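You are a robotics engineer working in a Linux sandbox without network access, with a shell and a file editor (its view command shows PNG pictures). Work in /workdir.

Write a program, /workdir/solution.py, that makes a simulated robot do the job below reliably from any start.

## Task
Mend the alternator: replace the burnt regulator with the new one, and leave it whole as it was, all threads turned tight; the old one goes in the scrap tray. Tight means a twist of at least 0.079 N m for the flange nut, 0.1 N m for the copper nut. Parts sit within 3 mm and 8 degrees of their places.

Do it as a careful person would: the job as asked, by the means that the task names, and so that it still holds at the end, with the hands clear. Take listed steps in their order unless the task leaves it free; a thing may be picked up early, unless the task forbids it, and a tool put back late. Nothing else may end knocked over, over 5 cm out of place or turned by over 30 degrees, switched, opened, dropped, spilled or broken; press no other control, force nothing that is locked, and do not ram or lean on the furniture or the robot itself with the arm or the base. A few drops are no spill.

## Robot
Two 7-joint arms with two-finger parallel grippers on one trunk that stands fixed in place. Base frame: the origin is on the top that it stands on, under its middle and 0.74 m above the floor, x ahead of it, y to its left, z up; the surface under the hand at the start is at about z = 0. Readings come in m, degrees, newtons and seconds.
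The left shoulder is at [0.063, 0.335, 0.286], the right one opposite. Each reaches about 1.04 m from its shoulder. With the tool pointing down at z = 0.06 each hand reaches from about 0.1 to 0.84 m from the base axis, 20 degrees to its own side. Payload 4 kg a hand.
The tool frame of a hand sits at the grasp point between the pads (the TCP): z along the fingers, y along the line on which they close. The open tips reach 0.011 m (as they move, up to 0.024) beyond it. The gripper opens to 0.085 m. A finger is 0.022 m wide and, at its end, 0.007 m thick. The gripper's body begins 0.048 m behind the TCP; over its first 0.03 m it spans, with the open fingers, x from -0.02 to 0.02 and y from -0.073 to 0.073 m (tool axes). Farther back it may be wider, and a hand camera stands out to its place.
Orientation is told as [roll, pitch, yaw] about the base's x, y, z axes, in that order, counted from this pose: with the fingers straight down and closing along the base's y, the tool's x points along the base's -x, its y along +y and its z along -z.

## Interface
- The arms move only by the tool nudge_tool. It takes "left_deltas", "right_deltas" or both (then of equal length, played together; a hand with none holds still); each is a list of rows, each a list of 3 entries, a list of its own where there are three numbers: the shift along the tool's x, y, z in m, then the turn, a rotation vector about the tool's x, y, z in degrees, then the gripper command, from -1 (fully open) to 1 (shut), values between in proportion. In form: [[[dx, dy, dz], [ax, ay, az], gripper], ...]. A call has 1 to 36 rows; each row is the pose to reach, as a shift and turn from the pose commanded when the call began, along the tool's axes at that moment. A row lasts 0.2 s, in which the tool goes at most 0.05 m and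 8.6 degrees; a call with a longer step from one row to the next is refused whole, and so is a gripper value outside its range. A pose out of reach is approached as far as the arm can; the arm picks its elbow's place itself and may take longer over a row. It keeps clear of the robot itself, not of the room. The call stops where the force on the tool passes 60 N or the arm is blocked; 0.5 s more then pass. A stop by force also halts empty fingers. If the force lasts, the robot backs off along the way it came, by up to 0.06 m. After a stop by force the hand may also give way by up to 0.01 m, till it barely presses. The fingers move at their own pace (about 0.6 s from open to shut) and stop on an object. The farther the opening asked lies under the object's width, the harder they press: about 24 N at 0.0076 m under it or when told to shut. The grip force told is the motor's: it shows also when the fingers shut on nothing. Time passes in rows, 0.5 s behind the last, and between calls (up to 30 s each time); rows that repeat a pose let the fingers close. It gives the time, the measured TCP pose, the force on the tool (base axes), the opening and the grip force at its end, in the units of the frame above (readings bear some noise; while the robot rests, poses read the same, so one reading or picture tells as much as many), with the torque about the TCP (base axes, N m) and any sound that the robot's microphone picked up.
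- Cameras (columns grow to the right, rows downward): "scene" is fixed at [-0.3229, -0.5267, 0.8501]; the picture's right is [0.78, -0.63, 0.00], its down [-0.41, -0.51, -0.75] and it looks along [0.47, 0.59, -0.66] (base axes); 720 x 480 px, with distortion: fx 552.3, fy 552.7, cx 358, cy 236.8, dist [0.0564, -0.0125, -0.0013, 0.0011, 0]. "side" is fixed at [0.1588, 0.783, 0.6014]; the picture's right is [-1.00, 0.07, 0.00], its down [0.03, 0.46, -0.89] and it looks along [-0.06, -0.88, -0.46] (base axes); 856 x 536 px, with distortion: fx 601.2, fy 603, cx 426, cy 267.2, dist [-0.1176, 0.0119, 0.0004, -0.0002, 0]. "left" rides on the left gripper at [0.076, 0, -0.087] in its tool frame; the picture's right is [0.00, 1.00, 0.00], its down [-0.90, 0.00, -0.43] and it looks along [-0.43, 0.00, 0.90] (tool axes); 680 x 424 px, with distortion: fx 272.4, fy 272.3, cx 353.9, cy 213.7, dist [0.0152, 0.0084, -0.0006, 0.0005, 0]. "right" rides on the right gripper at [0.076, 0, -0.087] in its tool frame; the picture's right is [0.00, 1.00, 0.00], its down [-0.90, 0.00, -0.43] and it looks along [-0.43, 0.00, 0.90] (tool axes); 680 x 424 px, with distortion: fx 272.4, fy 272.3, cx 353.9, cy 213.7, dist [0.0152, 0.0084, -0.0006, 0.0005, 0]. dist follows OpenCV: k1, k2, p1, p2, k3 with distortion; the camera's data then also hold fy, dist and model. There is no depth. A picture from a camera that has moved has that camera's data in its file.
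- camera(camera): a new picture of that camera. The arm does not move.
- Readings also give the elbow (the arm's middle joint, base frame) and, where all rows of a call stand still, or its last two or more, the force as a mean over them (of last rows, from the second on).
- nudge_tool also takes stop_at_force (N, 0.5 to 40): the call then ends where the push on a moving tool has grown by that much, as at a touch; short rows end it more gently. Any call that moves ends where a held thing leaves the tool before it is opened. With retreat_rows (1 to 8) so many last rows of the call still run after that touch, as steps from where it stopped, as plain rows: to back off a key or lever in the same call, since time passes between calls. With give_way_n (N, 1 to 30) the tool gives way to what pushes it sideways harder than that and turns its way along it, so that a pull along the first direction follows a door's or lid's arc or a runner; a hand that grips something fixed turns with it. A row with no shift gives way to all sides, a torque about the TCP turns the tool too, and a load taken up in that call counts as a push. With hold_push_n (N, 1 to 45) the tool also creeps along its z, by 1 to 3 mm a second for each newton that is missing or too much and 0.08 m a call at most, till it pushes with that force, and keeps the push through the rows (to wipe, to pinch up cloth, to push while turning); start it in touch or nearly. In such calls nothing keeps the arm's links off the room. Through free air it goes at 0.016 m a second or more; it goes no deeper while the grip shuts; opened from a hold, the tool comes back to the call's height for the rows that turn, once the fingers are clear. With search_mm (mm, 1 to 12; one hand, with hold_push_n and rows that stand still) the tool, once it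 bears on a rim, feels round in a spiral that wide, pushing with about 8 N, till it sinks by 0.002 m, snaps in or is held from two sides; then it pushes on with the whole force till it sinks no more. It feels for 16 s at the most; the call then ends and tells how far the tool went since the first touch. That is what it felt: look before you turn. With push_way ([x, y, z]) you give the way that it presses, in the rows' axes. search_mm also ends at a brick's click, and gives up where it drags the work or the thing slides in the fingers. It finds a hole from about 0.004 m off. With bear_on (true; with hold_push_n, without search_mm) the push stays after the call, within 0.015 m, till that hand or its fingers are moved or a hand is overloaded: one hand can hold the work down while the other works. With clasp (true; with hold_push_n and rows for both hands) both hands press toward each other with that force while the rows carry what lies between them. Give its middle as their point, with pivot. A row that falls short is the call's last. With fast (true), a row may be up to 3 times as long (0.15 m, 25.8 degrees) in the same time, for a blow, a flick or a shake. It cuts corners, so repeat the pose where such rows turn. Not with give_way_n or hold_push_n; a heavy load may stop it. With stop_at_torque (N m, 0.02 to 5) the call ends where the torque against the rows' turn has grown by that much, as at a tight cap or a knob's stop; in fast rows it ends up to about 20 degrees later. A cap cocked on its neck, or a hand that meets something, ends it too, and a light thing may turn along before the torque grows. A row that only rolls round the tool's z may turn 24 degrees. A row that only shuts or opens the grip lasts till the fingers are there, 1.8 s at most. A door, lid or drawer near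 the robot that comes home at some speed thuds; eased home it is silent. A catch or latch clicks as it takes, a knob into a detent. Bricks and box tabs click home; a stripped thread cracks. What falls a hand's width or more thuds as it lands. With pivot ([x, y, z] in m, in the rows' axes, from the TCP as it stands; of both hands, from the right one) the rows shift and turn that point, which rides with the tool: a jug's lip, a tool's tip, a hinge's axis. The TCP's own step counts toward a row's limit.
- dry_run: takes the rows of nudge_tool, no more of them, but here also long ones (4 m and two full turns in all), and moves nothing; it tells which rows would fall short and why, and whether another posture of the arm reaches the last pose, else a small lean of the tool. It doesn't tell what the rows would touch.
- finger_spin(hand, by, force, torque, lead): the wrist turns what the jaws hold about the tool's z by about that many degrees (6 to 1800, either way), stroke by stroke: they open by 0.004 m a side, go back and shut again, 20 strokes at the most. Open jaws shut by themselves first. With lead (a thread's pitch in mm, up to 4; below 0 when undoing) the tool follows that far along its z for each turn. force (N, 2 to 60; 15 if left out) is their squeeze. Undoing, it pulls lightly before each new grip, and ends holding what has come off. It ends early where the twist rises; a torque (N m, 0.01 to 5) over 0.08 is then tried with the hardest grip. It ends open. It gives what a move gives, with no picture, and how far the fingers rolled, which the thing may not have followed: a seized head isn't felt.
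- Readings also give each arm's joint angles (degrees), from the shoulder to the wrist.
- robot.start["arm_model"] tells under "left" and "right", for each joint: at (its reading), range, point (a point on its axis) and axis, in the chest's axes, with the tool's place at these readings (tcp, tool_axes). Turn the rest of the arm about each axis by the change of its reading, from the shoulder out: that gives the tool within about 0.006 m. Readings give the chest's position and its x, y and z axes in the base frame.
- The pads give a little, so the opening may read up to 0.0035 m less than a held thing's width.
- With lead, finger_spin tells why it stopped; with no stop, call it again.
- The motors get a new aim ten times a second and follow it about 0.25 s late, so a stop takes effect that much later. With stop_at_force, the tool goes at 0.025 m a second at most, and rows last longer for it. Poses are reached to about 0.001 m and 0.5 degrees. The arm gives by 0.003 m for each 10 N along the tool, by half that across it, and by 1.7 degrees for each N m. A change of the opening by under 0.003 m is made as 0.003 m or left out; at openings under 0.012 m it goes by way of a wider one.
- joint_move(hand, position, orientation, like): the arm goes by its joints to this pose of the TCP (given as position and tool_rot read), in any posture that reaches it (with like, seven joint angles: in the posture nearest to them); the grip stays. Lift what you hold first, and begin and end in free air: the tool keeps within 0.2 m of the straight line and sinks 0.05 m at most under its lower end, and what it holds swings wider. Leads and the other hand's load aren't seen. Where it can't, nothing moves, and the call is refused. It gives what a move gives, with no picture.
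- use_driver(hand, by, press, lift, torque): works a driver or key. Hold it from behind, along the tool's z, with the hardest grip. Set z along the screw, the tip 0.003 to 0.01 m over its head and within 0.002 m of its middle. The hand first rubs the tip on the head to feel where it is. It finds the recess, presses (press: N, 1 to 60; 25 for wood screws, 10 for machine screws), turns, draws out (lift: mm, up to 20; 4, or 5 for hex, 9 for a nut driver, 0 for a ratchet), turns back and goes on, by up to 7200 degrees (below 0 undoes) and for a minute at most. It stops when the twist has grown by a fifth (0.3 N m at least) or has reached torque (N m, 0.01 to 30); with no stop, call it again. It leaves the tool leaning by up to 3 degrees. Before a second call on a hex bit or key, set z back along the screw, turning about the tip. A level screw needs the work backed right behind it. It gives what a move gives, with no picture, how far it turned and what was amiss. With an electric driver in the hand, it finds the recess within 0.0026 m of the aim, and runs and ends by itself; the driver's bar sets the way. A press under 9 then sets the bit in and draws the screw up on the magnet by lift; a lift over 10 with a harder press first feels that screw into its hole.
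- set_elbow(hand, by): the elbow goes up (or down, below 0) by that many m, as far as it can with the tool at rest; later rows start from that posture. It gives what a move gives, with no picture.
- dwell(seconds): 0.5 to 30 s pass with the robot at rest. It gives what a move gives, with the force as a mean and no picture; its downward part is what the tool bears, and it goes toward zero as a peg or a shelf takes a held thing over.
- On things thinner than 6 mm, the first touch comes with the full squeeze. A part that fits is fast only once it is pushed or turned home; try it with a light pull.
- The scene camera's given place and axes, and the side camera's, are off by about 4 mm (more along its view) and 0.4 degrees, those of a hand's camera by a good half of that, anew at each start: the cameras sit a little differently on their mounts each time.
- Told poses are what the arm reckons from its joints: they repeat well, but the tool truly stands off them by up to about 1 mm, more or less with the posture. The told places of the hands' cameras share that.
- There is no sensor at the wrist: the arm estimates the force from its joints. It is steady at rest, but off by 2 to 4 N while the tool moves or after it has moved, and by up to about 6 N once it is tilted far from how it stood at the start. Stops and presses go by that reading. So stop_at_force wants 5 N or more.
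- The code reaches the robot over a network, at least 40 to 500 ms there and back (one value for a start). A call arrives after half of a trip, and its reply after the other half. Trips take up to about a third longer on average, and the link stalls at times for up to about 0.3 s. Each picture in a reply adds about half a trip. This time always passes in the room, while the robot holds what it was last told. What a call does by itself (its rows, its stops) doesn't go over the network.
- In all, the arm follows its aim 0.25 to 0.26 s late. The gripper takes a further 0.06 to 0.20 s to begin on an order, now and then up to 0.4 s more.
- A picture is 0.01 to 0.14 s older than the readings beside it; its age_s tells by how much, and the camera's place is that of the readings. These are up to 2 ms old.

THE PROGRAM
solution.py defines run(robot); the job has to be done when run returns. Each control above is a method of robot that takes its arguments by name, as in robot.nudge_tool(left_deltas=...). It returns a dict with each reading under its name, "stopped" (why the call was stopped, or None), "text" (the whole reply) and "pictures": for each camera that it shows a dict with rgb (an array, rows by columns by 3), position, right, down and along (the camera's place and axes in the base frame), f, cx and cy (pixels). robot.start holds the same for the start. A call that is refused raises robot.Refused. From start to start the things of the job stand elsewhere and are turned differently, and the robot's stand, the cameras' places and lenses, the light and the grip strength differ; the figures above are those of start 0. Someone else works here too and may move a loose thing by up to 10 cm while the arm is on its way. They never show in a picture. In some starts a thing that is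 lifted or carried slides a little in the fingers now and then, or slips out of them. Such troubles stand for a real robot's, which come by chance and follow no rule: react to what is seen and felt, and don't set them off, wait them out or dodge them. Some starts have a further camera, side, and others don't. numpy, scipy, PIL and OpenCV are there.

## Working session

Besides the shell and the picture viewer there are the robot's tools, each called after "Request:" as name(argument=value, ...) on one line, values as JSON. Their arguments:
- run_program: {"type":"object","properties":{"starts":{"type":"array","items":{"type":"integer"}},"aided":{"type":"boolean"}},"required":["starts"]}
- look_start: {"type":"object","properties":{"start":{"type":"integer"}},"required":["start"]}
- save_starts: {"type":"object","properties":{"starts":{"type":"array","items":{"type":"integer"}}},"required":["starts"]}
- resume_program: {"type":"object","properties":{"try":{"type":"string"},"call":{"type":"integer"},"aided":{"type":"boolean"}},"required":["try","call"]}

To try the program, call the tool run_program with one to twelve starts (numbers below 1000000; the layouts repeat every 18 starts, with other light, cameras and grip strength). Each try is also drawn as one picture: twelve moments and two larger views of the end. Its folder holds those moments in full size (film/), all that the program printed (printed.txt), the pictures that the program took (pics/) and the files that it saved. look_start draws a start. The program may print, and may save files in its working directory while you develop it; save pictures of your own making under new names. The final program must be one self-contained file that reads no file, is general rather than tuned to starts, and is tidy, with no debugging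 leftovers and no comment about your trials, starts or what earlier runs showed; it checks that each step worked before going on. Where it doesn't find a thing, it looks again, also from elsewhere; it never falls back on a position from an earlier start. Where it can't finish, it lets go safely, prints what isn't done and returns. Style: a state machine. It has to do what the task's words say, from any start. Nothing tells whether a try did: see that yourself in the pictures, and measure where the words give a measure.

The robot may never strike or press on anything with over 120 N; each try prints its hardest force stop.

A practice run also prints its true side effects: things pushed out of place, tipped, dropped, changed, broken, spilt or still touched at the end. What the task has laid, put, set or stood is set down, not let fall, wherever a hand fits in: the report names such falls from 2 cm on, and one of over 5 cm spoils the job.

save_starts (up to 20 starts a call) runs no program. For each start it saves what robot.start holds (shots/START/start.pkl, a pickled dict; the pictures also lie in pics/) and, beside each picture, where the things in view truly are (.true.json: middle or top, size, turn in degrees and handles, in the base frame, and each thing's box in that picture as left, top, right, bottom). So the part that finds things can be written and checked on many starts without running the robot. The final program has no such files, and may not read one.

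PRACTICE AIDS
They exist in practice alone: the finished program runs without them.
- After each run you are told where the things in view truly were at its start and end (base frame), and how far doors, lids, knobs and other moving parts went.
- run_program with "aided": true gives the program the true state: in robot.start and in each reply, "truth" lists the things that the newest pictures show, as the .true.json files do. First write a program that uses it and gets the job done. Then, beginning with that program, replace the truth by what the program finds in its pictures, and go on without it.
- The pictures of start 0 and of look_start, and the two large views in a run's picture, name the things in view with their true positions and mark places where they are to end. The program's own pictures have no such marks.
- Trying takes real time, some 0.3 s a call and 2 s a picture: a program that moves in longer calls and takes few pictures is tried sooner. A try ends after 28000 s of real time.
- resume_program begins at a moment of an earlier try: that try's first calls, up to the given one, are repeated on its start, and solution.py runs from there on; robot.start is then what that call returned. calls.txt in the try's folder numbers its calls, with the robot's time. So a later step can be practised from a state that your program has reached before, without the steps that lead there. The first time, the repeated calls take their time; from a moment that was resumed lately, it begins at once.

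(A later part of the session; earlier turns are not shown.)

```bash
cd /workdir && for s in 23 6; do echo == $s; grep -E '^(STATE|TIP|PRINT|NOTE|Trace|[A-Za-z]*Error)|places|rests' runs/027_start$s/log.txt | cut -c1-260 | head -150; done
```

```text
== 23
STATE SURVEY None None call 0 t 0 cpu 0
STATE TAKE_OFF copper nut 0.0 call 27 t 43 cpu 12
STATE PUT_ASIDE copper nut 0.0 call 57 t 153 cpu 12
TIP copper nut [320. 192.   0. -90.] ([0.381, 0.281, 0.005], 0)
STATE SEARCH copper nut 0.0 call 66 t 168 cpu 12
    places [[381.0, 283.0, 0.0], [235.0, 297.0, 0.0], [205.0, 175.0, 0.0], [267.0, 353.0, 0.0], [9.0, 249.0, 0.0], [289.0, 29.0, 0.0]] true [([381, 281, 5], 0)]
    rests 1 [(0.0, 1.7, [382.0, 283.0, 0.0, 0.0]), (180, 1.66, [384.0, 282.0, 0.0, 0.0]), (104, 1.17, [380.0, 284.0, 0.0, 162.0])] bare True true ([381, 281, 5], 0)
    rests 2 [(0.0, 1.71, [381.0, 283.0, 0.0, 0.0]), (180, 1.21, [384.0, 282.0, 0.0, 0.0]), (104, 0.95, [380.0, 284.0, 0.0, 162.0])] bare True true ([381, 281, 5], 0)
STATE TAKE_OFF insulating bush 0.0 call 87 t 210 cpu 31
STATE PUT_ASIDE insulating bush 0.0 call 92 t 222 cpu 31
TIP insulating bush [320. 192.   0. -90.] ([0.32, 0.172, 0.011], 90)
STATE SEARCH insulating bush 0.0 call 102 t 235 cpu 31
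    places [[321.0, 173.0, 0.0], [99.0, 51.0, 0.0], [197.0, 173.0, 0.0], [107.0, 223.0, 0.0], [243.0, 307.0, 0.0], [79.0, -45.0, 0.0]] true [([320, 172, 11], 90)]
    rests 1 [(90, 1.75, [322.0, 173.0, 0.0, 89.0]), (0.0, 1.02, [322.0, 176.0, 0.0, -88.0])] bare True true ([320, 172, 11], 90)
STATE TAKE_OFF flange nut 0.0 call 120 t 272 cpu 51
STATE PUT_ASIDE flange nut 0.0 call 150 t 382 cpu 51
NOTE tip the arm has not got there (stopped in row 19 (left hand): the arm was blocked (forearm on something outside); the commanded pose is now the measured one)
TIP flange nut [336. 240.   0. -75.] ([0.191, 0.31, 0.006], 99)
STATE SEARCH flange nut 0.0 call 162 t 404 cpu 51
    places [[195.0, 315.0, 0.0], [381.0, 297.0, 0.0], [245.0, 329.0, 0.0], [269.0, 115.0, 12.0], [321.0, 189.0, 0.0], [119.0, 241.0, 0.0]] true [([191, 310, 6], 99), ([174, -20, 165], 0)]
    rests 1 [(180, 1.21, [196.0, 314.0, 0.0, 0.0]), (0.0, 0.98, [195.0, 315.0, 0.0, 0.0]), (104, 0.97, [199.0, 319.0, 0.0, 62.0])] bare True true ([191, 310, 6], 99)
    rests 2 [(180, 1.0, [196.0, 314.0, 0.0, 0.0]), (104, 1.0, [193.0, 310.0, 0.0, 155.0]), (0.0, 0.98, [192.0, 314.0, 0.0, 0.0])] bare True true ([191, 310, 6], 99)
    rests 3 [(180, 1.15, [194.0, 313.0, 0.0, 0.0]), (0.0, 0.95, [192.0, 314.0, 0.0, 0.0]), (104, 0.94, [193.0, 310.0, 0.0, 155.0])] bare True true ([191, 310, 6], 99)
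STATE TAKE_OFF flange nut 0.0 call 186 t 450 cpu 67
STATE PUT_ASIDE flange nut 0.0 call 216 t 565 cpu 67
TIP flange nut [352. 352.   0. -75.] ([0.278, 0.378, 0.006], 103)
STATE SEARCH flange nut 0.0 call 237 t 581 cpu 67
    places [[281.0, 383.0, 0.0], [397.0, 271.0, 0.0], [185.0, 287.0, 0.0], [291.0, 375.0, 0.0], [375.0, 295.0, 0.0], [205.0, 385.0, 0.0]] true [([191, 310, 6], 99), ([278, 378, 6], 103)]
    rests 1 [(104, 1.37, [278.0, 381.0, 0.0, -47.0]), (0.0, 1.09, [280.0, 380.0, 0.0, 0.0]), (180, 0.88, [282.0, 382.0, 0.0, 0.0])] bare True true ([278, 378, 6], 103)
STATE TAKE_OFF alternator cover 0.0 call 255 t 612 cpu 79
STATE PUT_ASIDE alternator cover 0.0 call 260 t 624 cpu 79
STATE TAKE_OFF slip ring guard 0.0 call 266 t 633 cpu 79
STATE PUT_ASIDE slip ring guard 0.0 call 271 t 643 cpu 79
TIP slip ring guard [ 448. -224.    0.   15.] None
STATE SEARCH slip ring guard 0.0 call 280 t 657 cpu 80
NOTE untwist
    places [[537.0, -203.0, 0.0], [293.0, 71.0, 0.0], [301.0, -169.0, 0.0], [229.0, -71.0, 12.0], [239.0, -117.0, 4.0], [295.0, 45.0, 0.0]] true [([537, -203, 12], 180)]
    rests 1 [(61, 0.86, [297.0, 74.0, 0.0, -161.0]), (90, 0.51, [298.0, 71.0, 0.0, -90.0]), (180, 0.18, [295.0, 70.0, 0.0, 69.0]), (0.0, -0.11, [292.0, 71.0, 0.0, 173.0])] bare True true None
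    rests 2 [(61, 0.57, [297.0, 74.0, 0.0, -161.0]), (90, 0.52, [290.0, 70.0, 0.0, 90.0]), (180, 0.3, [295.0, 70.0, 0.0, 69.0]), (0.0, 0.14, [292.0, 73.0, 0.0, -90.0])] bare True true None
    rests 1 [(61, 0.71, [299.0, -173.0, 0.0, -69.0]), (90, 0.66, [299.0, -174.0, 0.0, 106.0]), (180, 0.63, [295.0, -175.0, 0.0, -83.0]), (0.0, 0.28, [299.0, -171.0, 0.0, 86.0])] bare True true None
    rests 2 [(61, 0.65, [295.0, -166.0, 0.0, -154.0]), (90, 0.64, [299.0, -174.0, 0.0, 106.0]), (180, 0.43, [295.0, -175.0, 0.0, -83.0]), (0.0, 0.22, [299.0, -171.0, 0.0, 86.0])] bare True true None
    rests 1 [(61, 1.04, [228.0, -72.0, 12.0, 139.0]), (90, 0.64, [231.0, -74.0, 12.0, 66.0]), (180, 0.54, [223.0, -71.0, 12.0, 57.0]), (0.0, 0.33, [233.0, -75.0, 12.0, 94.0])] bare False true None
    rests 2 [(61, 0.73, [228.0, -72.0, 12.0, 139.0]), (90, 0.57, [230.0, -67.0, 12.0, -91.0]), (180, 0.5, [223.0, -71.0, 12.0, 57.0]), (0.0, 0.37, [231.0, -64.0, 12.0, 21.0])] bare False true None
NOTE untwist
    rests 3 [(61, 0.63, [234.0, -67.0, 12.0, -180.0]), (90, 0.61, [230.0, -67.0, 12.0, -91.0]), (180, 0.56, [223.0, -71.0, 12.0, 57.0]), (0.0, 0.45, [226.0, -67.0, 12.0, 21.0])] bare False true ([537, -203, 12], 180)
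    rests 1 [(61, 1.07, [243.0, -107.0, 4.0, -26.0]), (0.0, 0.92, [244.0, -113.0, 4.0, 25.0]), (180, 0.82, [245.0, -111.0, 4.0, 77.0]), (90, 0.82, [244.0, -111.0, 4.0, 17.0])] bare False true None
    rests 2 [(0.0, 0.86, [244.0, -113.0, 4.0, 25.0]), (180, 0.77, [245.0, -111.0, 4.0, 77.0]), (61, 0.71, [243.0, -107.0, 4.0, -26.0]), (90, 0.65, [244.0, -111.0, 4.0, 17.0])] bare False true None
NOTE untwist
    rests 3 [(0.0, 0.76, [244.0, -113.0, 4.0, 25.0]), (180, 0.68, [243.0, -113.0, 4.0, -163.0]), (90, 0.63, [244.0, -111.0, 4.0, 17.0]), (61, 0.61, [246.0, -119.0, 4.0, -169.0])] bare False true None
    rests 1 [(61, 0.72, [295.0, 45.0, 0.0, 180.0]), (90, 0.59, [297.0, 47.0, 0.0, -90.0]), (180, 0.23, [297.0, 44.0, 0.0, 79.0]), (0.0, 0.21, [301.0, 46.0, 0.0, 71.0])] bare True true None
    rests 2 [(61, 0.91, [295.0, 45.0, 0.0, 180.0]), (90, 0.52, [297.0, 47.0, 0.0, -90.0]), (180, 0.23, [297.0, 44.0, 0.0, 79.0]), (0.0, 0.14, [301.0, 46.0, 0.0, 71.0])] bare True true None
    rests 3 [(61, 0.68, [295.0, 45.0, 0.0, 180.0]), (90, 0.42, [297.0, 47.0, 0.0, -90.0]), (180, 0.24, [296.0, 44.0, 0.0, -73.0]), (0.0, 0.14, [291.0, 44.0, 0.0, -60.0])] bare True true None
    places [[539.0, -203.0, 0.0], [301.0, -187.0, 0.0], [421.0, -309.0, 0.0], [435.0, -311.0, 0.0], [291.0, -137.0, 0.0], [43.0, 51.0, 0.0]] true []
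    rests 1 [(90, 0.65, [301.0, -184.0, 0.0, -71.0]), (61, 0.63, [302.0, -186.0, 0.0, -68.0]), (180, 0.61, [300.0, -186.0, 0.0, -90.0]), (0.0, 0.47, [302.0, -185.0, 0.0, -30.0])] bare True true None
    rests 1 [(0.0, 0.81, [421.0, -311.0, 0.0, 166.0]), (61, 0.8, [425.0, -310.0, 0.0, 9.0]), (90, 0.76, [417.0, -309.0, 0.0, -156.0]), (180, 0.75, [427.0, -308.0, 0.0, 161.0])] bare False true ([537, -203, 12], 180)
    rests 1 [(61, 0.67, [289.0, -142.0, 0.0, -70.0]), (90, 0.6, [289.0, -141.0, 0.0, 101.0]), (180, 0.57, [285.0, -142.0, 0.0, -79.0]), (0.0, 0.2, [289.0, -138.0, 0.0, 87.0])] bare True true None
    rests 1 [(90, 0.72, [40.0, 48.0, 0.0, -130.0]), (180, 0.66, [42.0, 47.0, 0.0, 164.0]), (61, 0.48, [44.0, 52.0, 0.0, 129.0]), (0.0, 0.4, [44.0, 54.0, 0.0, -4.0])] bare True true None
    rests 2 [(90, 0.58, [42.0, 52.0, 0.0, -35.0]), (180, 0.52, [44.0, 53.0, 0.0, 161.0]), (61, 0.5, [43.0, 53.0, 0.0, -15.0]), (0.0, 0.35, [44.0, 54.0, 0.0, -4.0])] bare True true None
PRINT slip ring guard: it is not to be found
NOTE UNKNOWN []
STATE BACK_OFF slip ring guard 0.0 call 385 t 923 cpu 459
STATE SEARCH slip ring guard 0.0 call 387 t 928 cpu 459
    places [[535.0, -203.0, 0.0], [293.0, 57.0, 0.0], [229.0, -73.0, 12.0], [307.0, -189.0, 0.0], [295.0, 45.0, 0.0], [239.0, -117.0, 4.0]] true [([537, -203, 12], 180)]
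    rests 1 [(61, 0.79, [297.0, 59.0, 0.0, -162.0]), (90, 0.53, [297.0, 58.0, 0.0, 90.0]), (180, 0.16, [292.0, 57.0, 0.0, 163.0]), (0.0, 0.09, [295.0, 57.0, 0.0, 106.0])] bare True true None
    rests 2 [(61, 0.56, [297.0, 59.0, 0.0, -162.0]), (90, 0.55, [297.0, 58.0, 0.0, 90.0]), (180, 0.34, [291.0, 57.0, 0.0, 112.0]), (0.0, 0.19, [292.0, 56.0, 0.0, -98.0])] bare True true None
    rests 1 [(61, 1.01, [228.0, -73.0, 12.0, 141.0]), (90, 0.7, [233.0, -74.0, 12.0, 76.0]), (180, 0.51, [225.0, -72.0, 12.0, 65.0]), (0.0, 0.46, [233.0, -79.0, 12.0, 33.0])] bare False true None
    rests 2 [(61, 0.73, [236.0, -65.0, 12.0, 177.0]), (90, 0.54, [230.0, -68.0, 12.0, -92.0]), (180, 0.46, [229.0, -67.0, 12.0, -156.0]), (0.0, 0.36, [230.0, -65.0, 12.0, 20.0])] bare False true None
    rests 3 [(61, 0.67, [236.0, -65.0, 12.0, 177.0]), (90, 0.61, [230.0, -68.0, 12.0, -92.0]), (180, 0.56, [222.0, -69.0, 12.0, -156.0]), (0.0, 0.46, [226.0, -67.0, 12.0, 21.0])] bare False true ([537, -203, 12], 180)
    rests 1 [(61, 0.65, [304.0, -191.0, 0.0, -75.0]), (90, 0.61, [300.0, -188.0, 0.0, -62.0]), (180, 0.53, [300.0, -192.0, 0.0, -87.0]), (0.0, 0.37, [302.0, -195.0, 0.0, -51.0])] bare True true None
    rests 1 [(61, 0.89, [298.0, 46.0, 0.0, -160.0]), (90, 0.59, [298.0, 47.0, 0.0, -90.0]), (180, 0.21, [298.0, 44.0, 0.0, -82.0]), (0.0, -0.08, [296.0, 45.0, 0.0, 7.0])] bare True true None
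    rests 2 [(61, 0.75, [298.0, 45.0, 0.0, 179.0]), (90, 0.51, [298.0, 47.0, 0.0, -90.0]), (180, 0.23, [298.0, 44.0, 0.0, -82.0]), (0.0, 0.14, [298.0, 45.0, 0.0, -105.0])] bare True true None
    rests 3 [(61, 0.61, [298.0, 45.0, 0.0, 179.0]), (90, 0.41, [298.0, 47.0, 0.0, -90.0]), (180, 0.23, [295.0, 45.0, 0.0, -115.0]), (0.0, 0.16, [291.0, 44.0, 0.0, -59.0])] bare True true None
    rests 1 [(61, 1.09, [242.0, -106.0, 4.0, -27.0]), (90, 0.87, [245.0, -110.0, 4.0, 13.0]), (0.0, 0.75, [244.0, -112.0, 4.0, 28.0]), (180, 0.7, [249.0, -117.0, 4.0, -65.0])] bare False true None
    rests 2 [(180, 0.81, [249.0, -117.0, 4.0, -65.0]), (0.0, 0.8, [246.0, -113.0, 4.0, 9.0]), (61, 0.71, [242.0, -106.0, 4.0, -27.0]), (90, 0.66, [245.0, -110.0, 4.0, 13.0])] bare False true None
    rests 3 [(180, 0.76, [244.0, -115.0, 4.0, 180.0]), (0.0, 0.76, [246.0, -113.0, 4.0, 9.0]), (61, 0.62, [246.0, -120.0, 4.0, -167.0]), (90, 0.61, [245.0, -110.0, 4.0, 13.0])] bare False true None
    places [[539.0, -203.0, 0.0], [421.0, -309.0, 0.0], [301.0, -187.0, 0.0], [43.0, 51.0, 0.0], [435.0, -311.0, 0.0], [193.0, -29.0, 134.0]] true []
    rests 1 [(61, 0.88, [424.0, -310.0, 0.0, 11.0]), (0.0, 0.84, [421.0, -311.0, 0.0, 176.0]), (90, 0.82, [417.0, -309.0, 0.0, -162.0]), (180, 0.72, [426.0, -308.0, 0.0, 167.0])] bare False true ([537, -203, 12], 180)
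    rests 1 [(180, 0.66, [299.0, -185.0, 0.0, -76.0]), (90, 0.63, [301.0, -184.0, 0.0, -71.0]), (61, 0.63, [302.0, -186.0, 0.0, -67.0]), (0.0, 0.57, [300.0, -185.0, 0.0, -37.0])] bare True true None
    rests 1 [(90, 0.81, [40.0, 48.0, 0.0, -130.0]), (180, 0.64, [41.0, 47.0, 0.0, 165.0]), (61, 0.46, [42.0, 48.0, 0.0, 132.0]), (0.0, 0.45, [44.0, 53.0, 0.0, -4.0])] bare True true None
    rests 2 [(90, 0.6, [43.0, 51.0, 0.0, -37.0]), (180, 0.53, [41.0, 47.0, 0.0, 165.0]), (61, 0.46, [43.0, 52.0, 0.0, -20.0]), (0.0, 0.37, [44.0, 54.0, 0.0, 2.0])] bare True true None
    rests 1 [(61, 1.26, [197.0, -24.0, 135.0, -89.0]), (0.0, 1.1, [195.0, -37.0, 131.0, -107.0]), (180, 0.96, [195.0, -35.0, 138.0, 76.0]), (90, 0.95, [196.0, -28.0, 131.0, 81.0])] bare False true None
    rests 2 [(61, 0.96, [193.0, -21.0, 127.0, -100.0]), (180, 0.94, [190.0, -27.0, 132.0, -160.0]), (90, 0.82, [191.0, -24.0, 128.0, -179.0]), (0.0, 0.71, [190.0, -28.0, 127.0, 15.0])] bare False true None
    rests 3 [(180, 0.81, [190.0, -27.0, 132.0, -160.0]), (61, 0.78, [197.0, -24.0, 135.0, -89.0]), (0.0, 0.69, [190.0, -28.0, 127.0, 15.0]), (90, 0.67, [191.0, -24.0, 128.0, -179.0])] bare False true ([537, -203, 12], 180)
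PRINT slip ring guard: it is not to be found
NOTE UNKNOWN [([0.537, -0.203, 0.012], -64.0, 180)]
STATE BACK_OFF slip ring guard 0.0 call 480 t 1217 cpu 1032
STATE SEARCH slip ring guard 0.0 call 482 t 1250 cpu 1032
    places [[535.0, -203.0, 0.0], [293.0, 63.0, 0.0], [295.0, 47.0, 0.0], [239.0, -117.0, 4.0], [233.0, -71.0, 12.0], [247.0, -73.0, 12.0]] true [([537, -203, 12], 180)]
    rests 1 [(61, 0.94, [297.0, 63.0, 0.0, -166.0]), (90, 0.52, [297.0, 63.0, 0.0, -92.0]), (180, 0.24, [296.0, 64.0, 0.0, -58.0]), (0.0, 0.22, [298.0, 63.0, 0.0, 108.0])] bare True true None
    rests 2 [(61, 0.67, [297.0, 63.0, 0.0, -166.0]), (90, 0.57, [294.0, 63.0, 0.0, 92.0]), (180, 0.33, [296.0, 64.0, 0.0, -58.0]), (0.0, 0.18, [298.0, 63.0, 0.0, 108.0])] bare True true None
    rests 1 [(61, 0.92, [297.0, 49.0, 0.0, -166.0]), (90, 0.52, [297.0, 47.0, 0.0, 92.0]), (180, 0.18, [296.0, 45.0, 0.0, 57.0]), (0.0, 0.05, [297.0, 45.0, 0.0, 36.0])] bare True true None
    rests 2 [(61, 0.79, [297.0, 49.0, 0.0, -166.0]), (90, 0.53, [297.0, 47.0, 0.0, 92.0]), (180, 0.27, [299.0, 47.0, 0.0, -91.0]), (0.0, 0.12, [298.0, 48.0, 0.0, -107.0])] bare True true None
    rests 3 [(61, 0.64, [297.0, 49.0, 0.0, -166.0]), (90, 0.43, [297.0, 47.0, 0.0, 92.0]), (180, 0.27, [291.0, 47.0, 0.0, 92.0]), (0.0, 0.2, [289.0, 46.0, 0.0, -76.0])] bare True true None
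    rests 1 [(61, 1.11, [242.0, -107.0, 4.0, -26.0]), (90, 0.84, [245.0, -110.0, 4.0, 15.0]), (180, 0.78, [245.0, -110.0, 4.0, 79.0]), (0.0, 0.76, [245.0, -112.0, 4.0, 28.0])] bare False true None
    rests 2 [(0.0, 0.76, [245.0, -115.0, 4.0, 5.0]), (61, 0.74, [242.0, -107.0, 4.0, -26.0]), (180, 0.72, [245.0, -110.0, 4.0, 79.0]), (90, 0.66, [245.0, -110.0, 4.0, 15.0])] bare False true None
    rests 3 [(0.0, 0.76, [247.0, -116.0, 4.0, 12.0]), (180, 0.71, [244.0, -115.0, 4.0, 180.0]), (90, 0.6, [240.0, -117.0, 4.0, 119.0]), (61, 0.58, [242.0, -107.0, 4.0, -26.0])] bare False true None
    rests 1 [(61, 0.95, [229.0, -71.0, 12.0, 141.0]), (90, 0.69, [234.0, -74.0, 12.0, 67.0]), (180, 0.46, [238.0, -73.0, 12.0, -25.0]), (0.0, 0.31, [237.0, -72.0, 12.0, -94.0])] bare False true None
    rests 2 [(61, 0.76, [236.0, -65.0, 12.0, 178.0]), (90, 0.6, [234.0, -67.0, 12.0, -93.0]), (180, 0.41, [238.0, -73.0, 12.0, -25.0]), (0.0, 0.36, [236.0, -64.0, 12.0, 20.0])] bare False true None
    rests 3 [(61, 0.7, [235.0, -68.0, 12.0, 179.0]), (90, 0.63, [239.0, -70.0, 12.0, -99.0]), (0.0, 0.5, [226.0, -67.0, 12.0, 21.0]), (180, 0.49, [228.0, -66.0, 12.0, 73.0])] bare False true ([537, -203, 12], 180)
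    rests 1 [(61, 0.92, [251.0, -75.0, 12.0, -12.0]), (180, 0.72, [249.0, -79.0, 12.0, 86.0]), (90, 0.63, [240.0, -74.0, 12.0, 99.0]), (0.0, 0.52, [249.0, -75.0, 12.0, 97.0])] bare False true None
    rests 2 [(61, 0.67, [249.0, -68.0, 12.0, -11.0]), (180, 0.57, [249.0, -79.0, 12.0, 86.0]), (90, 0.49, [245.0, -65.0, 12.0, -89.0]), (0.0, 0.46, [254.0, -69.0, 12.0, -172.0])] bare False true ([537, -203, 12], 180)
    places [[535.0, -203.0, 0.0], [421.0, -309.0, 0.0], [301.0, -187.0, 0.0], [435.0, -311.0, 0.0], [25.0, 69.0, 0.0], [291.0, -135.0, 0.0]] true []
    rests 1 [(90, 0.85, [422.0, -311.0, 0.0, -166.0]), (180, 0.82, [426.0, -308.0, 0.0, 163.0]), (0.0, 0.75, [420.0, -312.0, 0.0, -173.0]), (61, 0.72, [419.0, -311.0, 0.0, -9.0])] bare False true ([537, -203, 12], 180)
    rests 1 [(61, 0.63, [303.0, -188.0, 0.0, -73.0]), (90, 0.62, [302.0, -185.0, 0.0, -75.0]), (180, 0.58, [299.0, -193.0, 0.0, -80.0]), (0.0, 0.16, [304.0, -188.0, 0.0, 80.0])] bare True true None
    rests 1 [(90, 0.76, [21.0, 59.0, 0.0, -109.0]), (61, 0.54, [21.0, 60.0, 0.0, -20.0]), (180, 0.43, [25.0, 69.0, 0.0, 28.0]), (0.0, 0.1, [26.0, 69.0, 0.0, 89.0])] bare True true None
    rests 2 [(90, 0.5, [25.0, 66.0, 0.0, -4.0]), (61, 0.44, [23.0, 67.0, 0.0, -132.0]), (180, 0.37, [24.0, 68.0, 0.0, -37.0]), (0.0, 0.09, [25.0, 71.0, 0.0, 1.0])] bare True true None
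    rests 1 [(61, 0.63, [288.0, -139.0, 0.0, -67.0]), (180, 0.52, [285.0, -141.0, 0.0, -71.0]), (90, 0.48, [287.0, -137.0, 0.0, 91.0]), (0.0, 0.24, [287.0, -141.0, 0.0, -36.0])] bare True true None
PRINT slip ring guard: it is not to be found
NOTE UNKNOWN []
STATE BACK_OFF slip ring guard 0.0 call 572 t 1475 cpu 1408
STATE SEARCH slip ring guard 0.0 call 574 t 1479 cpu 1408
    places [[539.0, -203.0, 0.0], [291.0, 81.0, 0.0], [307.0, -187.0, 0.0], [227.0, -73.0, 12.0], [315.0, -223.0, 0.0], [289.0, -129.0, 0.0]] true [([537, -203, 12], 180)]
    rests 1 [(61, 0.7, [293.0, 81.0, 0.0, -172.0]), (90, 0.49, [297.0, 80.0, 0.0, -89.0]), (180, 0.21, [292.0, 82.0, 0.0, -177.0]), (0.0, -0.05, [290.0, 81.0, 0.0, 143.0])] bare True true None
    rests 2 [(61, 0.59, [293.0, 81.0, 0.0, -172.0]), (90, 0.49, [290.0, 78.0, 0.0, 90.0]), (180, 0.26, [292.0, 82.0, 0.0, -177.0]), (0.0, 0.17, [291.0, 81.0, 0.0, -93.0])] bare True true None
    rests 1 [(61, 0.68, [304.0, -192.0, 0.0, -67.0]), (90, 0.67, [302.0, -187.0, 0.0, -74.0]), (180, 0.6, [300.0, -190.0, 0.0, -89.0]), (0.0, 0.18, [303.0, -189.0, 0.0, 104.0])] bare True true None
    rests 1 [(61, 1.04, [227.0, -72.0, 12.0, 142.0]), (180, 0.71, [222.0, -71.0, 12.0, 52.0]), (90, 0.68, [230.0, -74.0, 12.0, 65.0]), (0.0, 0.32, [223.0, -72.0, 12.0, 23.0])] bare False true None
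    rests 2 [(61, 0.76, [227.0, -72.0, 12.0, 142.0]), (180, 0.61, [222.0, -71.0, 12.0, 52.0]), (90, 0.54, [228.0, -68.0, 12.0, -93.0]), (0.0, 0.47, [232.0, -65.0, 12.0, 17.0])] bare False true None
    rests 3 [(61, 0.71, [234.0, -68.0, 12.0, 180.0]), (180, 0.64, [222.0, -71.0, 12.0, 52.0]), (90, 0.59, [228.0, -68.0, 12.0, -93.0]), (0.0, 0.47, [226.0, -67.0, 12.0, 23.0])] bare False true ([537, -203, 12], 180)
    rests 1 [(61, 0.62, [313.0, -221.0, 0.0, -64.0]), (90, 0.56, [314.0, -225.0, 0.0, -71.0]), (180, 0.52, [312.0, -224.0, 0.0, -77.0]), (0.0, 0.32, [313.0, -223.0, 0.0, 106.0])] bare True true None
    rests 1 [(61, 0.67, [286.0, -132.0, 0.0, -70.0]), (90, 0.67, [283.0, -126.0, 0.0, -72.0]), (180, 0.53, [283.0, -136.0, 0.0, -78.0]), (0.0, 0.12, [282.0, -132.0, 0.0, 103.0])] bare True true None
    places [[535.0, -205.0, 0.0], [301.0, -187.0, 0.0], [435.0, -311.0, 0.0], [421.0, -309.0, 0.0], [43.0, 51.0, 0.0], [291.0, -137.0, 0.0]] true []
    rests 1 [(61, 0.65, [303.0, -188.0, 0.0, -72.0]), (180, 0.62, [298.0, -188.0, 0.0, -82.0]), (90, 0.57, [303.0, -189.0, 0.0, 104.0]), (0.0, 0.5, [302.0, -185.0, 0.0, -31.0])] bare True true None
    rests 1 [(61, 0.96, [424.0, -310.0, 0.0, 8.0]), (180, 0.9, [426.0, -308.0, 0.0, 172.0]), (90, 0.83, [417.0, -310.0, 0.0, -167.0]), (0.0, 0.59, [420.0, -312.0, 0.0, -175.0])] bare False true ([537, -203, 12], 180)
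    rests 1 [(90, 0.71, [40.0, 48.0, 0.0, -132.0]), (180, 0.57, [43.0, 51.0, 0.0, 162.0]), (0.0, 0.48, [44.0, 53.0, 0.0, -3.0]), (61, 0.45, [44.0, 52.0, 0.0, 139.0])] bare True true None
    rests 2 [(90, 0.59, [43.0, 51.0, 0.0, -39.0]), (180, 0.56, [43.0, 51.0, 0.0, 162.0]), (61, 0.46, [44.0, 53.0, 0.0, -13.0]), (0.0, 0.39, [44.0, 54.0, 0.0, 1.0])] bare True true None
    rests 1 [(61, 0.68, [288.0, -140.0, 0.0, -71.0]), (90, 0.61, [289.0, -141.0, 0.0, 104.0]), (180, 0.53, [285.0, -143.0, 0.0, -89.0]), (0.0, 0.24, [290.0, -139.0, 0.0, 83.0])] bare True true None
PRINT slip ring guard: it is not to be found
NOTE UNKNOWN []
STATE BACK_OFF slip ring guard 0.0 call 649 t 1652 cpu 1738
STATE SEARCH slip ring guard 0.0 call 651 t 1656 cpu 1738
    places [[537.0, -201.0, 0.0], [231.0, -71.0, 12.0], [291.0, 71.0, 0.0], [301.0, -173.0, 0.0], [247.0, -73.0, 12.0], [309.0, -201.0, 0.0]] true [([537, -203, 12], 180)]
    rests 1 [(61, 1.14, [228.0, -71.0, 12.0, 144.0]), (90, 0.74, [233.0, -74.0, 12.0, 72.0]), (180, 0.48, [233.0, -73.0, 12.0, -152.0]), (0.0, 0.33, [236.0, -72.0, 12.0, -92.0])] bare False true None
    rests 2 [(61, 0.82, [228.0, -71.0, 12.0, 144.0]), (90, 0.54, [233.0, -67.0, 12.0, -103.0]), (180, 0.42, [233.0, -73.0, 12.0, -152.0]), (0.0, 0.35, [227.0, -64.0, 12.0, 20.0])] bare False true None
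    rests 3 [(61, 0.7, [228.0, -71.0, 12.0, 144.0]), (90, 0.55, [233.0, -67.0, 12.0, -103.0]), (180, 0.55, [223.0, -69.0, 12.0, -158.0]), (0.0, 0.5, [226.0, -67.0, 12.0, 22.0])] bare False true ([537, -203, 12], 180)
    rests 1 [(61, 0.9, [296.0, 72.0, 0.0, -167.0]), (90, 0.55, [297.0, 71.0, 0.0, -89.0]), (180, 0.23, [293.0, 71.0, 0.0, -160.0]), (0.0, -0.09, [291.0, 71.0, 0.0, -160.0])] bare True true None
    rests 2 [(61, 0.65, [296.0, 72.0, 0.0, -167.0]), (90, 0.5, [297.0, 71.0, 0.0, -89.0]), (180, 0.33, [287.0, 73.0, 0.0, 100.0]), (0.0, 0.16, [291.0, 71.0, 0.0, -99.0])] bare True true None
    rests 1 [(61, 0.66, [299.0, -175.0, 0.0, -72.0]), (90, 0.65, [294.0, -170.0, 0.0, -61.0]), (180, 0.52, [296.0, -174.0, 0.0, -84.0]), (0.0, 0.31, [300.0, -173.0, 0.0, -32.0])] bare True true None
    rests 1 [(61, 0.91, [251.0, -75.0, 12.0, -12.0]), (180, 0.65, [249.0, -79.0, 12.0, 88.0]), (90, 0.62, [247.0, -74.0, 12.0, 111.0]), (0.0, 0.54, [249.0, -76.0, 12.0, 96.0])] bare False true None
    rests 2 [(61, 0.66, [249.0, -68.0, 12.0, -12.0]), (180, 0.53, [249.0, -79.0, 12.0, 88.0]), (90, 0.53, [251.0, -68.0, 12.0, -96.0]), (0.0, 0.43, [252.0, -68.0, 12.0, -177.0])] bare False true ([537, -203, 12], 180)
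    rests 1 [(61, 0.64, [308.0, -203.0, 0.0, -71.0]), (90, 0.57, [306.0, -201.0, 0.0, -69.0]), (180, 0.53, [305.0, -208.0, 0.0, -83.0]), (0.0, 0.37, [304.0, -207.0, 0.0, 115.0])] bare True true None
    places [[539.0, -203.0, 0.0], [417.0, -311.0, 0.0], [299.0, -187.0, 0.0], [435.0, -311.0, 0.0], [527.0, -207.0, 0.0], [43.0, 51.0, 0.0]] true []
    rests 1 [(180, 0.84, [419.0, -311.0, 0.0, 3.0]), (0.0, 0.83, [421.0, -311.0, 0.0, 167.0]), (90, 0.82, [422.0, -311.0, 0.0, -168.0]), (61, 0.79, [418.0, -311.0, 0.0, -9.0])] bare False true ([537, -203, 12], 180)
    rests 1 [(61, 0.67, [302.0, -188.0, 0.0, -69.0]), (180, 0.6, [299.0, -194.0, 0.0, -71.0]), (0.0, 0.58, [301.0, -185.0, 0.0, -31.0]), (90, 0.56, [302.0, -189.0, 0.0, 109.0])] bare True true None
    rests 1 [(180, 1.07, [534.0, -201.0, 0.0, 116.0]), (61, 1.0, [534.0, -199.0, 0.0, 16.0]), (90, 0.89, [530.0, -204.0, 0.0, -160.0]), (0.0, 0.66, [529.0, -202.0, 0.0, -140.0])] bare True true ([537, -203, 12], 180)
STATE TAKE_OFF burnt regulator 0.0 call 723 t 1828 cpu 2089
STATE SCRAP burnt regulator 0.0 call 728 t 1840 cpu 2089
TIP burnt regulator [ 384. -224.    0.  -15.] ([0.394, -0.227, 0.093], 93)
STATE SEARCH burnt regulator 0.0 call 736 t 1854 cpu 2089
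    places [[249.0, -285.0, 0.0], [235.0, -287.0, 0.0], [261.0, -279.0, 0.0], [123.0, -111.0, 0.0], [327.0, -109.0, 0.0], [345.0, 37.0, 0.0]] true [([334, -269, 211], 11)]
    rests 1 [(180, 0.49, [245.0, -283.0, 0.0, 174.0]), (0.0, 0.22, [252.0, -289.0, 0.0, 30.0])] bare True true ([246, -274, 60], 10)
== 6
STATE SURVEY None None call 0 t 0 cpu 0
STATE TAKE_OFF copper nut 0.0 call 26 t 44 cpu 12
STATE PUT_ASIDE copper nut 0.0 call 56 t 157 cpu 12
TIP copper nut [  16. -176.    0.  165.] ([0.024, -0.28, 0.007], 105)
STATE SEARCH copper nut 0.0 call 76 t 180 cpu 13
NOTE elbow {'hand': 'left', 'by': 0.08}
NOTE elbow {'hand': 'left', 'by': -0.08}
PRINT copper nut: there is no clear way for the arm
NOTE UNKNOWN [([0.024, -0.28, 0.007], -35.0, 105)]
STATE BACK_OFF copper nut 0.0 call 147 t 214 cpu 15
STATE SEARCH copper nut 0.0 call 149 t 222 cpu 15
NOTE elbow {'hand': 'left', 'by': 0.08}
NOTE elbow {'hand': 'left', 'by': -0.08}
PRINT copper nut: there is no clear way for the arm
NOTE UNKNOWN [([0.024, -0.28, 0.007], -35.0, 105)]
STATE BACK_OFF copper nut 0.0 call 220 t 252 cpu 17
STATE SEARCH copper nut 0.0 call 222 t 260 cpu 17
NOTE elbow {'hand': 'left', 'by': 0.08}
NOTE elbow {'hand': 'left', 'by': -0.08}
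PRINT copper nut: there is no clear way for the arm
NOTE UNKNOWN [([0.024, -0.28, 0.007], -35.0, 105)]
STATE BACK_OFF copper nut 0.0 call 293 t 289 cpu 19
STATE SEARCH copper nut 0.0 call 295 t 297 cpu 19
NOTE elbow {'hand': 'left', 'by': 0.08}
NOTE elbow {'hand': 'left', 'by': -0.08}
PRINT copper nut: there is no clear way for the arm
NOTE UNKNOWN [([0.024, -0.28, 0.007], -35.0, 105)]
STATE BACK_OFF copper nut 0.0 call 366 t 328 cpu 21
STATE SEARCH copper nut 0.0 call 368 t 336 cpu 21
NOTE elbow {'hand': 'left', 'by': 0.08}
NOTE elbow {'hand': 'left', 'by': -0.08}
PRINT copper nut: there is no clear way for the arm
NOTE UNKNOWN [([0.024, -0.28, 0.007], -35.0, 105)]
STATE BACK_OFF copper nut 0.0 call 439 t 366 cpu 23
STATE SEARCH copper nut 0.0 call 441 t 375 cpu 23
NOTE elbow {'hand': 'left', 'by': 0.08}
NOTE elbow {'hand': 'left', 'by': -0.08}
PRINT copper nut: there is no clear way for the arm
NOTE UNKNOWN [([0.024, -0.28, 0.007], -35.0, 105)]
STATE BACK_OFF copper nut 0.0 call 512 t 404 cpu 25
STATE SEARCH copper nut 0.0 call 514 t 413 cpu 25
NOTE elbow {'hand': 'left', 'by': 0.08}
NOTE elbow {'hand': 'left', 'by': -0.08}
PRINT copper nut: there is no clear way for the arm
NOTE UNKNOWN [([0.024, -0.28, 0.007], -35.0, 105)]
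STATE BACK_OFF copper nut 0.0 call 585 t 443 cpu 27
STATE SEARCH copper nut 0.0 call 587 t 451 cpu 27
NOTE elbow {'hand': 'left', 'by': 0.08}
NOTE elbow {'hand': 'left', 'by': -0.08}
PRINT copper nut: there is no clear way for the arm
NOTE UNKNOWN [([0.024, -0.28, 0.007], -35.0, 105)]
STATE BACK_OFF copper nut 0.0 call 658 t 480 cpu 29
STATE SEARCH copper nut 0.0 call 660 t 488 cpu 29
NOTE elbow {'hand': 'left', 'by': 0.08}
NOTE elbow {'hand': 'left', 'by': -0.08}
PRINT copper nut: there is no clear way for the arm
NOTE UNKNOWN [([0.024, -0.28, 0.007], -35.0, 105)]
STATE BACK_OFF copper nut 0.0 call 731 t 518 cpu 31
STATE SEARCH copper nut 0.0 call 733 t 526 cpu 31
NOTE elbow {'hand': 'left', 'by': 0.08}
NOTE elbow {'hand': 'left', 'by': -0.08}
PRINT copper nut: there is no clear way for the arm
NOTE UNKNOWN [([0.024, -0.28, 0.007], -35.0, 105)]
STATE BACK_OFF copper nut 0.0 call 804 t 556 cpu 33
STATE SEARCH copper nut 0.0 call 806 t 564 cpu 33
NOTE elbow {'hand': 'left', 'by': 0.08}
NOTE elbow {'hand': 'left', 'by': -0.08}
PRINT copper nut: there is no clear way for the arm
NOTE UNKNOWN [([0.024, -0.28, 0.007], -35.0, 105)]
STATE BACK_OFF copper nut 0.0 call 877 t 594 cpu 35
STATE SEARCH copper nut 0.0 call 879 t 602 cpu 35
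NOTE elbow {'hand': 'left', 'by': 0.08}
NOTE elbow {'hand': 'left', 'by': -0.08}
PRINT copper nut: there is no clear way for the arm
NOTE UNKNOWN [([0.024, -0.28, 0.007], -35.0, 105)]
STATE BACK_OFF copper nut 0.0 call 950 t 632 cpu 38
STATE SEARCH copper nut 0.0 call 952 t 640 cpu 38
NOTE elbow {'hand': 'left', 'by': 0.08}
NOTE elbow {'hand': 'left', 'by': -0.08}
PRINT copper nut: there is no clear way for the arm
PRINT Not done: the new regulator is not in its place; the copper nut is not in its place; the burnt regulator is not in the scrap tray
```

```bash
cd /workdir && for r in runs/0{1,2}*; do [ -f $r/log.txt ] && awk -v r=${r#runs/} '/^STATE/{s=$2" "$3" "$4} /slipped out/{p=1; ss=s; next} p&&/^NOTE [A-Z]/{print r, ss, substr($0,6,120); p=0}' $r/log.txt | head -3; done | grep -v '^027' | cut -c1-190; ls runs | cut -c1-3 | uniq -c | tr '\n' ' '
```

```text
024_start10 TAKE_OFF burnt regulator HAND [([0.167, 0.121, 0.146], -90.0, 0)]
024_start82 TAKE_OFF flange nut SEAT [([0.174, 0.16, 0.168], -117.0, 0), ([0.174, 0.08, 0.165], 49.0, 0)]
024_start85 PICK_UP new regulator HAND [([0.11, -0.122, 0.015], -137.0, 0)]
      1 002       1 003       1 004       1 005       1 006       1 007       6 008       1 009       1 010       1 011       1 012      12 013       6 014       2 015      12 016       1 017       6 018       1 019       1 020       1 021       2 022      12 023      12 024      10 025       6 026       2 027 
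```

```bash
cd /workdir && grep -E '^(STATE|TIP|PRINT|NOTE [A-Z]|Trace|[A-Za-z]*Error)' runs/027_start23/log.txt | awk '/burnt regulator/{p=1} p' | cut -c1-200 | head -50
```

```text
STATE TAKE_OFF burnt regulator 0.0 call 723 t 1828 cpu 2089
STATE SCRAP burnt regulator 0.0 call 728 t 1840 cpu 2089
TIP burnt regulator [ 384. -224.    0.  -15.] ([0.394, -0.227, 0.093], 93)
STATE SEARCH burnt regulator 0.0 call 736 t 1854 cpu 2089
PRINT burnt regulator: it is not to be found
NOTE UNKNOWN [([0.104, -0.182, 0.012], -178.0, 0)]
STATE BACK_OFF burnt regulator 0.0 call 811 t 2016 cpu 2718
STATE SEARCH burnt regulator 0.0 call 813 t 2019 cpu 2718
STATE PICK_UP burnt regulator 0.0 call 831 t 2068 cpu 2926
STATE SCRAP burnt regulator 0.0 call 839 t 2080 cpu 2926
STATE PICK_UP new regulator 0.0 call 848 t 2093 cpu 2927
STATE FIT new regulator 0.0 call 859 t 2106 cpu 2927
TIP new regulator [ 384. -224.    0.  -15.] ([0.396, -0.227, 0.091], 88)
STATE SEARCH new regulator 0.0 call 867 t 2118 cpu 2928
STATE PICK_UP new regulator 0.0 call 939 t 2280 cpu 3460
STATE PUT_ASIDE new regulator 0.0 call 947 t 2296 cpu 3460
STATE PICK_UP new regulator 0.0 call 953 t 2305 cpu 3461
STATE FIT new regulator 0.0 call 961 t 2318 cpu 3461
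STATE PICK_UP slip ring guard 180 call 970 t 2332 cpu 3461
PRINT slip ring guard: no hand can get at it
NOTE LOOSE [([0.537, -0.203, 0.012], -64.0, 180)]
STATE BACK_OFF slip ring guard 180 call 975 t 2343 cpu 3462
STATE SEARCH slip ring guard 180 call 977 t 2346 cpu 3462
STATE PICK_UP slip ring guard 180 call 1006 t 2434 cpu 3542
PRINT slip ring guard: no hand can get at it
NOTE LOOSE [([0.537, -0.203, 0.012], -64.0, 180)]
STATE BACK_OFF slip ring guard 180 call 1006 t 2434 cpu 3543
STATE SEARCH slip ring guard 180 call 1008 t 2437 cpu 3543
PRINT slip ring guard: it is not to be found
NOTE UNKNOWN [([0.537, -0.203, 0.012], -64.0, 180)]
STATE BACK_OFF slip ring guard 180 call 1083 t 2623 cpu 3855
STATE SEARCH slip ring guard 180 call 1085 t 2628 cpu 3855
PRINT slip ring guard: there is no clear way for the arm
NOTE UNKNOWN [([0.537, -0.203, 0.012], -64.0, 180)]
STATE BACK_OFF slip ring guard 180 call 1146 t 2726 cpu 3928
STATE SEARCH slip ring guard 180 call 1148 t 2731 cpu 3928
PRINT slip ring guard: there is no clear way for the arm
NOTE UNKNOWN [([0.537, -0.203, 0.012], -64.0, 180)]
STATE BACK_OFF slip ring guard 180 call 1168 t 2735 cpu 3928
STATE SEARCH slip ring guard 180 call 1170 t 2739 cpu 3928
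PRINT slip ring guard: there is no clear way for the arm
NOTE UNKNOWN [([0.537, -0.203, 0.012], -64.0, 180)]
STATE BACK_OFF slip ring guard 180 call 1190 t 2744 cpu 3928
STATE SEARCH slip ring guard 180 call 1192 t 2746 cpu 3928
PRINT slip ring guard: it is not to be found
NOTE UNKNOWN [([0.537, -0.203, 0.012], -64.0, 180)]
STATE BACK_OFF slip ring guard 180 call 1281 t 2937 cpu 4228
STATE SEARCH slip ring guard 180 call 1283 t 2941 cpu 4228
PRINT slip ring guard: it is not to be found
NOTE UNKNOWN [([0.537, -0.203, 0.012], -64.0, 180)]
```

```bash
cd /workdir && for r in runs/01[3-9]* runs/02[0-5]*; do f=$r/log.txt; [ -f $f ] || f=$r/printed.txt; n=$(grep -ciE 'left the|slipped|slips out|thud' $f); [ $n -gt 0 ] && { echo "== $r"; awk '/^STATE/{s=$2" "$3" "$4} /left the|slipped|slips out|thud/{print "   ",s,"::",substr($0,1,30),"...",substr($0,length($0)-130)}' $f | head -3; }; done 2>&1 | cut -c1-220 | head -70
```

```text
== runs/016_start47
    TAKE_OFF burnt regulator ::   175 [513] l 11 [154.3 119.8  ...   -0.  -70.3   0.1] tilt 0 stopped in row 10 (left hand): the held thing left the tool; the commanded pose is now the measured one 
    TAKE_OFF burnt regulator :: PRINT burnt regulator: it has  ... PRINT burnt regulator: it has slipped out of the fingers
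== runs/023_start75
    FIT alternator cover ::   276 [751] l 19 [ 330.3 -266. ... 62.6] tilt 0 stopped in row 5 (left hand): the held thing left the tool; the commanded pose is now the measured one ['heard: thud']
    FIT alternator cover :: PRINT alternator cover: the ar ...  the arm has not got there (stopped in row 5 (left hand): the held thing left the tool; the commanded pose is now the measured one)
== runs/024_start10
    PUT_ASIDE copper nut ::   59 [184] l 30 [300.1 -11.  2 ... 9.5] tilt 9 stopped in row 24 (left hand): the held thing left the tool; the commanded pose is now the measured one ['heard: thud']
    PUT_ASIDE copper nut :: PRINT copper nut: the arm has  ... the arm has not got there (stopped in row 24 (left hand): the held thing left the tool; the commanded pose is now the measured one)
    TAKE_OFF burnt regulator ::   202 [564] l 11 [154.4 119.4  ... 1   1.9 -52.2  -0.1] tilt 0 stopped in row 7 (left hand): the held thing left the tool; the commanded pose is now the measured one 
== runs/024_start82
    TAKE_OFF flange nut :: PRINT flange nut: it has slipp ... PRINT flange nut: it has slipped out of the fingers
== runs/024_start83
    PUT_ASIDE flange nut ::   107 [331] l 27 [324.2  85.   ...  0.] tilt 0 stopped in row 23 (left hand): the held thing left the tool; the commanded pose is now the measured one ['heard: thud']
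    PUT_ASIDE flange nut :: PRINT flange nut: the arm has  ... the arm has not got there (stopped in row 23 (left hand): the held thing left the tool; the commanded pose is now the measured one)
== runs/024_start84
    SCRAP burnt regulator ::   190 [496] l 9 [ 193.6 -166.7 ... . ] tilt 180 stopped in row 6 (left hand): the held thing left the tool; the commanded pose is now the measured one ['heard: thud']
    SCRAP burnt regulator :: PRINT burnt regulator: the arm ...  the arm has not got there (stopped in row 6 (left hand): the held thing left the tool; the commanded pose is now the measured one)
== runs/024_start85
    PICK_UP new regulator :: PRINT new regulator: it has sl ... PRINT new regulator: it has slipped out of the fingers
== runs/025_start12
    PUT_ASIDE copper nut ::   62 [168] l 1 [271.9 175.8 22 ... =37.1 gf=0.1 F=[2.0, -4.1, -3.6] Tz=0.37 q=[103, 62, 66, 100, 3, 91, -2] T abs [412. 410.   9. 114.] tilt 13  ['heard: thud, thud']
    PUT_ASIDE insulating bush ::   90 [214] l 1 [272.5 175.7 22 ... =44.9 gf=0.0 F=[-0.3, -4.1, -1.6] Tz=0.48 q=[66, 27, -7, 112, 31, 87, -59] T [   1.4 -176.4 -149.6   38.8] tilt 84  ['heard: thud']
    PUT_ASIDE flange nut ::   137 [350] l 1 [  67.8 -104.1 ... .1] w=33.9 gf=0.0 F=[3.1, -4.7, -1.3] Tz=0.92 q=[98, 56, -36, 76, 58, 118, -50] T abs [174. -20. 161.   0.] tilt 0  ['heard: thud']
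== runs/025_start13
    PUT_ASIDE copper nut ::   61 [164] l 1 [332.   68.2 22 ...  w=37.2 gf=0.0 F=[-0.2, -2.1, -2.8] Tz=0.11 q=[127, 42, 58, 123, 39, 47, -60] T abs [240.   7.   3.  17.] tilt 127  ['heard: thud']
    PUT_ASIDE insulating bush ::   87 [189] l 1 [332.6  67.5 23 ...  w=45.0 gf=0.1 F=[-1.1, -0.9, -2.5] Tz=0.15 q=[122, 25, 42, 144, 89, 44, -122] T abs [282. 163.   2.  70.] tilt 84  ['heard: thud']
    PUT_ASIDE flange nut ::   134 [320] l 1 [328.  128.  2 ... ] w=34.1 gf=0.1 F=[-4.3, -1.4, -1.8] Tz=0.53 q=[-42, 22, -38, 137, -62, 50, 73] T abs [174.  30. 161.   0.] tilt 0  ['heard: thud']
== runs/025_start14
    PUT_ASIDE copper nut ::   63 [159] l 1 [287.7 151.9 23 ... 4 gf=0.0 F=[-3.3, -2.6, -3.1] Tz=-0.67 q=[-115, -59, -142, 77, 3, 118, 8] T abs [ 192.  115.    1. -106.] tilt 101  ['heard: thud']
    PUT_ASIDE insulating bush ::   85 [188] l 1 [288.  151.5 22 ... 4.8 gf=0.0 F=[-4.0, 2.3, -2.9] Tz=0.71 q=[-158, -38, -140, 111, -42, 103, 70] T abs [344.  21.   0. 177.] tilt 179  ['heard: thud']
    PUT_ASIDE flange nut ::   137 [317] l 1 [288.3 203.3 2 ... 317] l 1 [288.3 203.3 230.2 -29.7] w=34.0 gf=0.1 F=[-1.5, -1.5, -1.2] Tz=-0.33 q=[39, 48, -42, 104, 39, 112, -73]   ['heard: thud']
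== runs/025_start17
    PUT_ASIDE copper nut ::   63 [177] l 1 [ 328.2 -147.8  ... 37.1 gf=0.0 F=[-0.6, -1.8, -2.1] Tz=-0.09 q=[49, 39, 27, 111, -90, 80, 64] T abs [ 415. -417.    9.  -42.] tilt 57  ['heard: thud']
    PUT_ASIDE insulating bush ::   78 [203] l 1 [ 328.2 -148.4  ... =44.8 gf=0.0 F=[-1.6, -2.0, -2.7] Tz=-0.07 q=[44, 39, 20, 100, -77, 79, 76] T abs [ 189. -189.    4.   43.] tilt 0  ['heard: thud']
    PUT_ASIDE flange nut ::   126 [339] l 1 [ 322.6 -118.7 ... 0.7] w=34.3 gf=0.1 F=[-0.2, 3.4, -1.7] Tz=-0.23 q=[90, 70, 48, 35, 6, 117, -23] T abs [174. -20. 161.   0.] tilt 0  ['heard: thud']
== runs/025_start31
    PUT_ASIDE copper nut ::   62 [159] l 1 [332.1 100.3 23 ... .9] w=37.4 gf=0.0 F=[1.0, 2.6, -1.3] Tz=-0.04 q=[35, 44, 38, 91, -43, 110, 44] T abs [316. 272.  -2. 133.] tilt 64  ['heard: thud']
    PUT_ASIDE insulating bush ::   84 [187] l 1 [331.8 100.  23 ...  84 [187] l 1 [331.8 100.  230.1 -29.9] w=45.2 gf=0.1 F=[0.3, 2.1, 1.3] Tz=-0.14 q=[80, 56, 19, 83, 31, 106, -40]   ['heard: thud']
    PUT_ASIDE flange nut ::   130 [311] l 1 [331.5 151.7 2 ...   130 [311] l 1 [331.5 151.7 230.5 -30.2] w=34.3 gf=0.1 F=[3.4, 0.9, -2.3] Tz=0.16 q=[47, 52, 12, 72, 6, 117, -4]   ['heard: thud']
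== runs/025_start32
    PUT_ASIDE copper nut ::   63 [162] l 1 [284.2 164.1 22 ...  w=37.2 gf=0.1 F=[-1.6, -0.4, 1.5] Tz=-0.26 q=[-78, -49, -113, 102, 2, 82, -4] T abs [324. 339.  -1. -48.] tilt 36  ['heard: thud']
    PUT_ASIDE insulating bush ::   89 [210] l 1 [283.3 163.8 23 ... 7 gf=0.1 F=[-3.6, 2.7, 3.0] Tz=-0.63 q=[-76, -45, -139, 111, 28, 77, -49] T abs [ 327.  380.   -1. -134.] tilt 117  ['heard: thud']
== runs/025_start35
    PUT_ASIDE copper nut ::   63 [162] l 1 [ 336.5 -195.7  ... .1] w=37.2 gf=0.1 F=[1.6, -0.7, -1.3] Tz=0.12 q=[55, 41, 29, 91, -77, 77, 36] T abs [290. -34.   1.   2.] tilt 123  ['heard: thud']
    PUT_ASIDE insulating bush ::   84 [194] l 1 [ 336.7 -196.7  ... 4.7 gf=0.1 F=[0.8, -1.8, -0.5] Tz=0.39 q=[67, 45, -31, 114, 113, 83, -144] T abs [ 318. -112.   -4.   80.] tilt 90  ['heard: thud']
    PUT_ASIDE flange nut ::   130 [325] l 1 [ 331.4 -176.4 ... 3] w=34.0 gf=0.1 F=[0.9, -2.5, -1.2] Tz=0.44 q=[107, 44, 23, 104, 76, 56, -120] T abs [174. -20. 161.   0.] tilt 0  ['heard: thud']
== runs/025_start5
    PUT_ASIDE copper nut ::   61 [165] l 1 [327.7  99.6 22 ... 89.9] w=37.5 gf=0.0 F=[-1.7, -0.9, 0.1] Tz=-0.12 q=[80, 65, 46, 70, 8, 114, 58] T abs [246.  37.   6.  -5.] tilt 0  ['heard: thud']
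    PUT_ASIDE insulating bush ::   82 [195] l 1 [327.  100.  23 ...  w=45.1 gf=0.1 F=[-0.2, -1.1, -0.9] Tz=0.1 q=[69, 51, 28, 73, 8, 110, 49] T abs [ 326.  -13.    0. -130.] tilt 180  ['heard: thud']
    PUT_ASIDE flange nut ::   128 [325] l 1 [328.4 103.9 2 ... 4.3 gf=0.0 F=[-1.6, -3.3, 1.0] Tz=0.12 q=[15, 46, 31, 115, -60, 107, 101] T abs [174. -20. 161.   0.] tilt 0  ['heard: thud, thud']
== runs/025_start6
    PUT_ASIDE copper nut ::   65 [176] l 1 [ 347.8 -183.5  ... w=37.3 gf=0.1 F=[-2.0, 0.9, 0.1] Tz=-0.18 q=[106, 46, 24, 98, 70, 57, -51] T abs [ 633. -316.    0. -141.] tilt 69  ['heard: thud']
    PUT_ASIDE insulating bush ::   80 [200] l 1 [ 347.5 -184.   ... ] w=44.8 gf=0.0 F=[1.1, 0.3, 0.9] Tz=-0.38 q=[32, 27, -30, 122, 1, -20, 21] T [-174.2  -16.2 -149.8   69.9] tilt 1  ['heard: thud']
    PUT_ASIDE flange nut ::   126 [335] l 1 [  80.2 -180.7 ... .1] w=34.0 gf=0.2 F=[-0.2, -1.1, 2.7] Tz=-0.04 q=[79, 36, 32, 107, -77, 82, 38] T abs [174. -20. 161.   0.] tilt 0  ['heard: thud']
```

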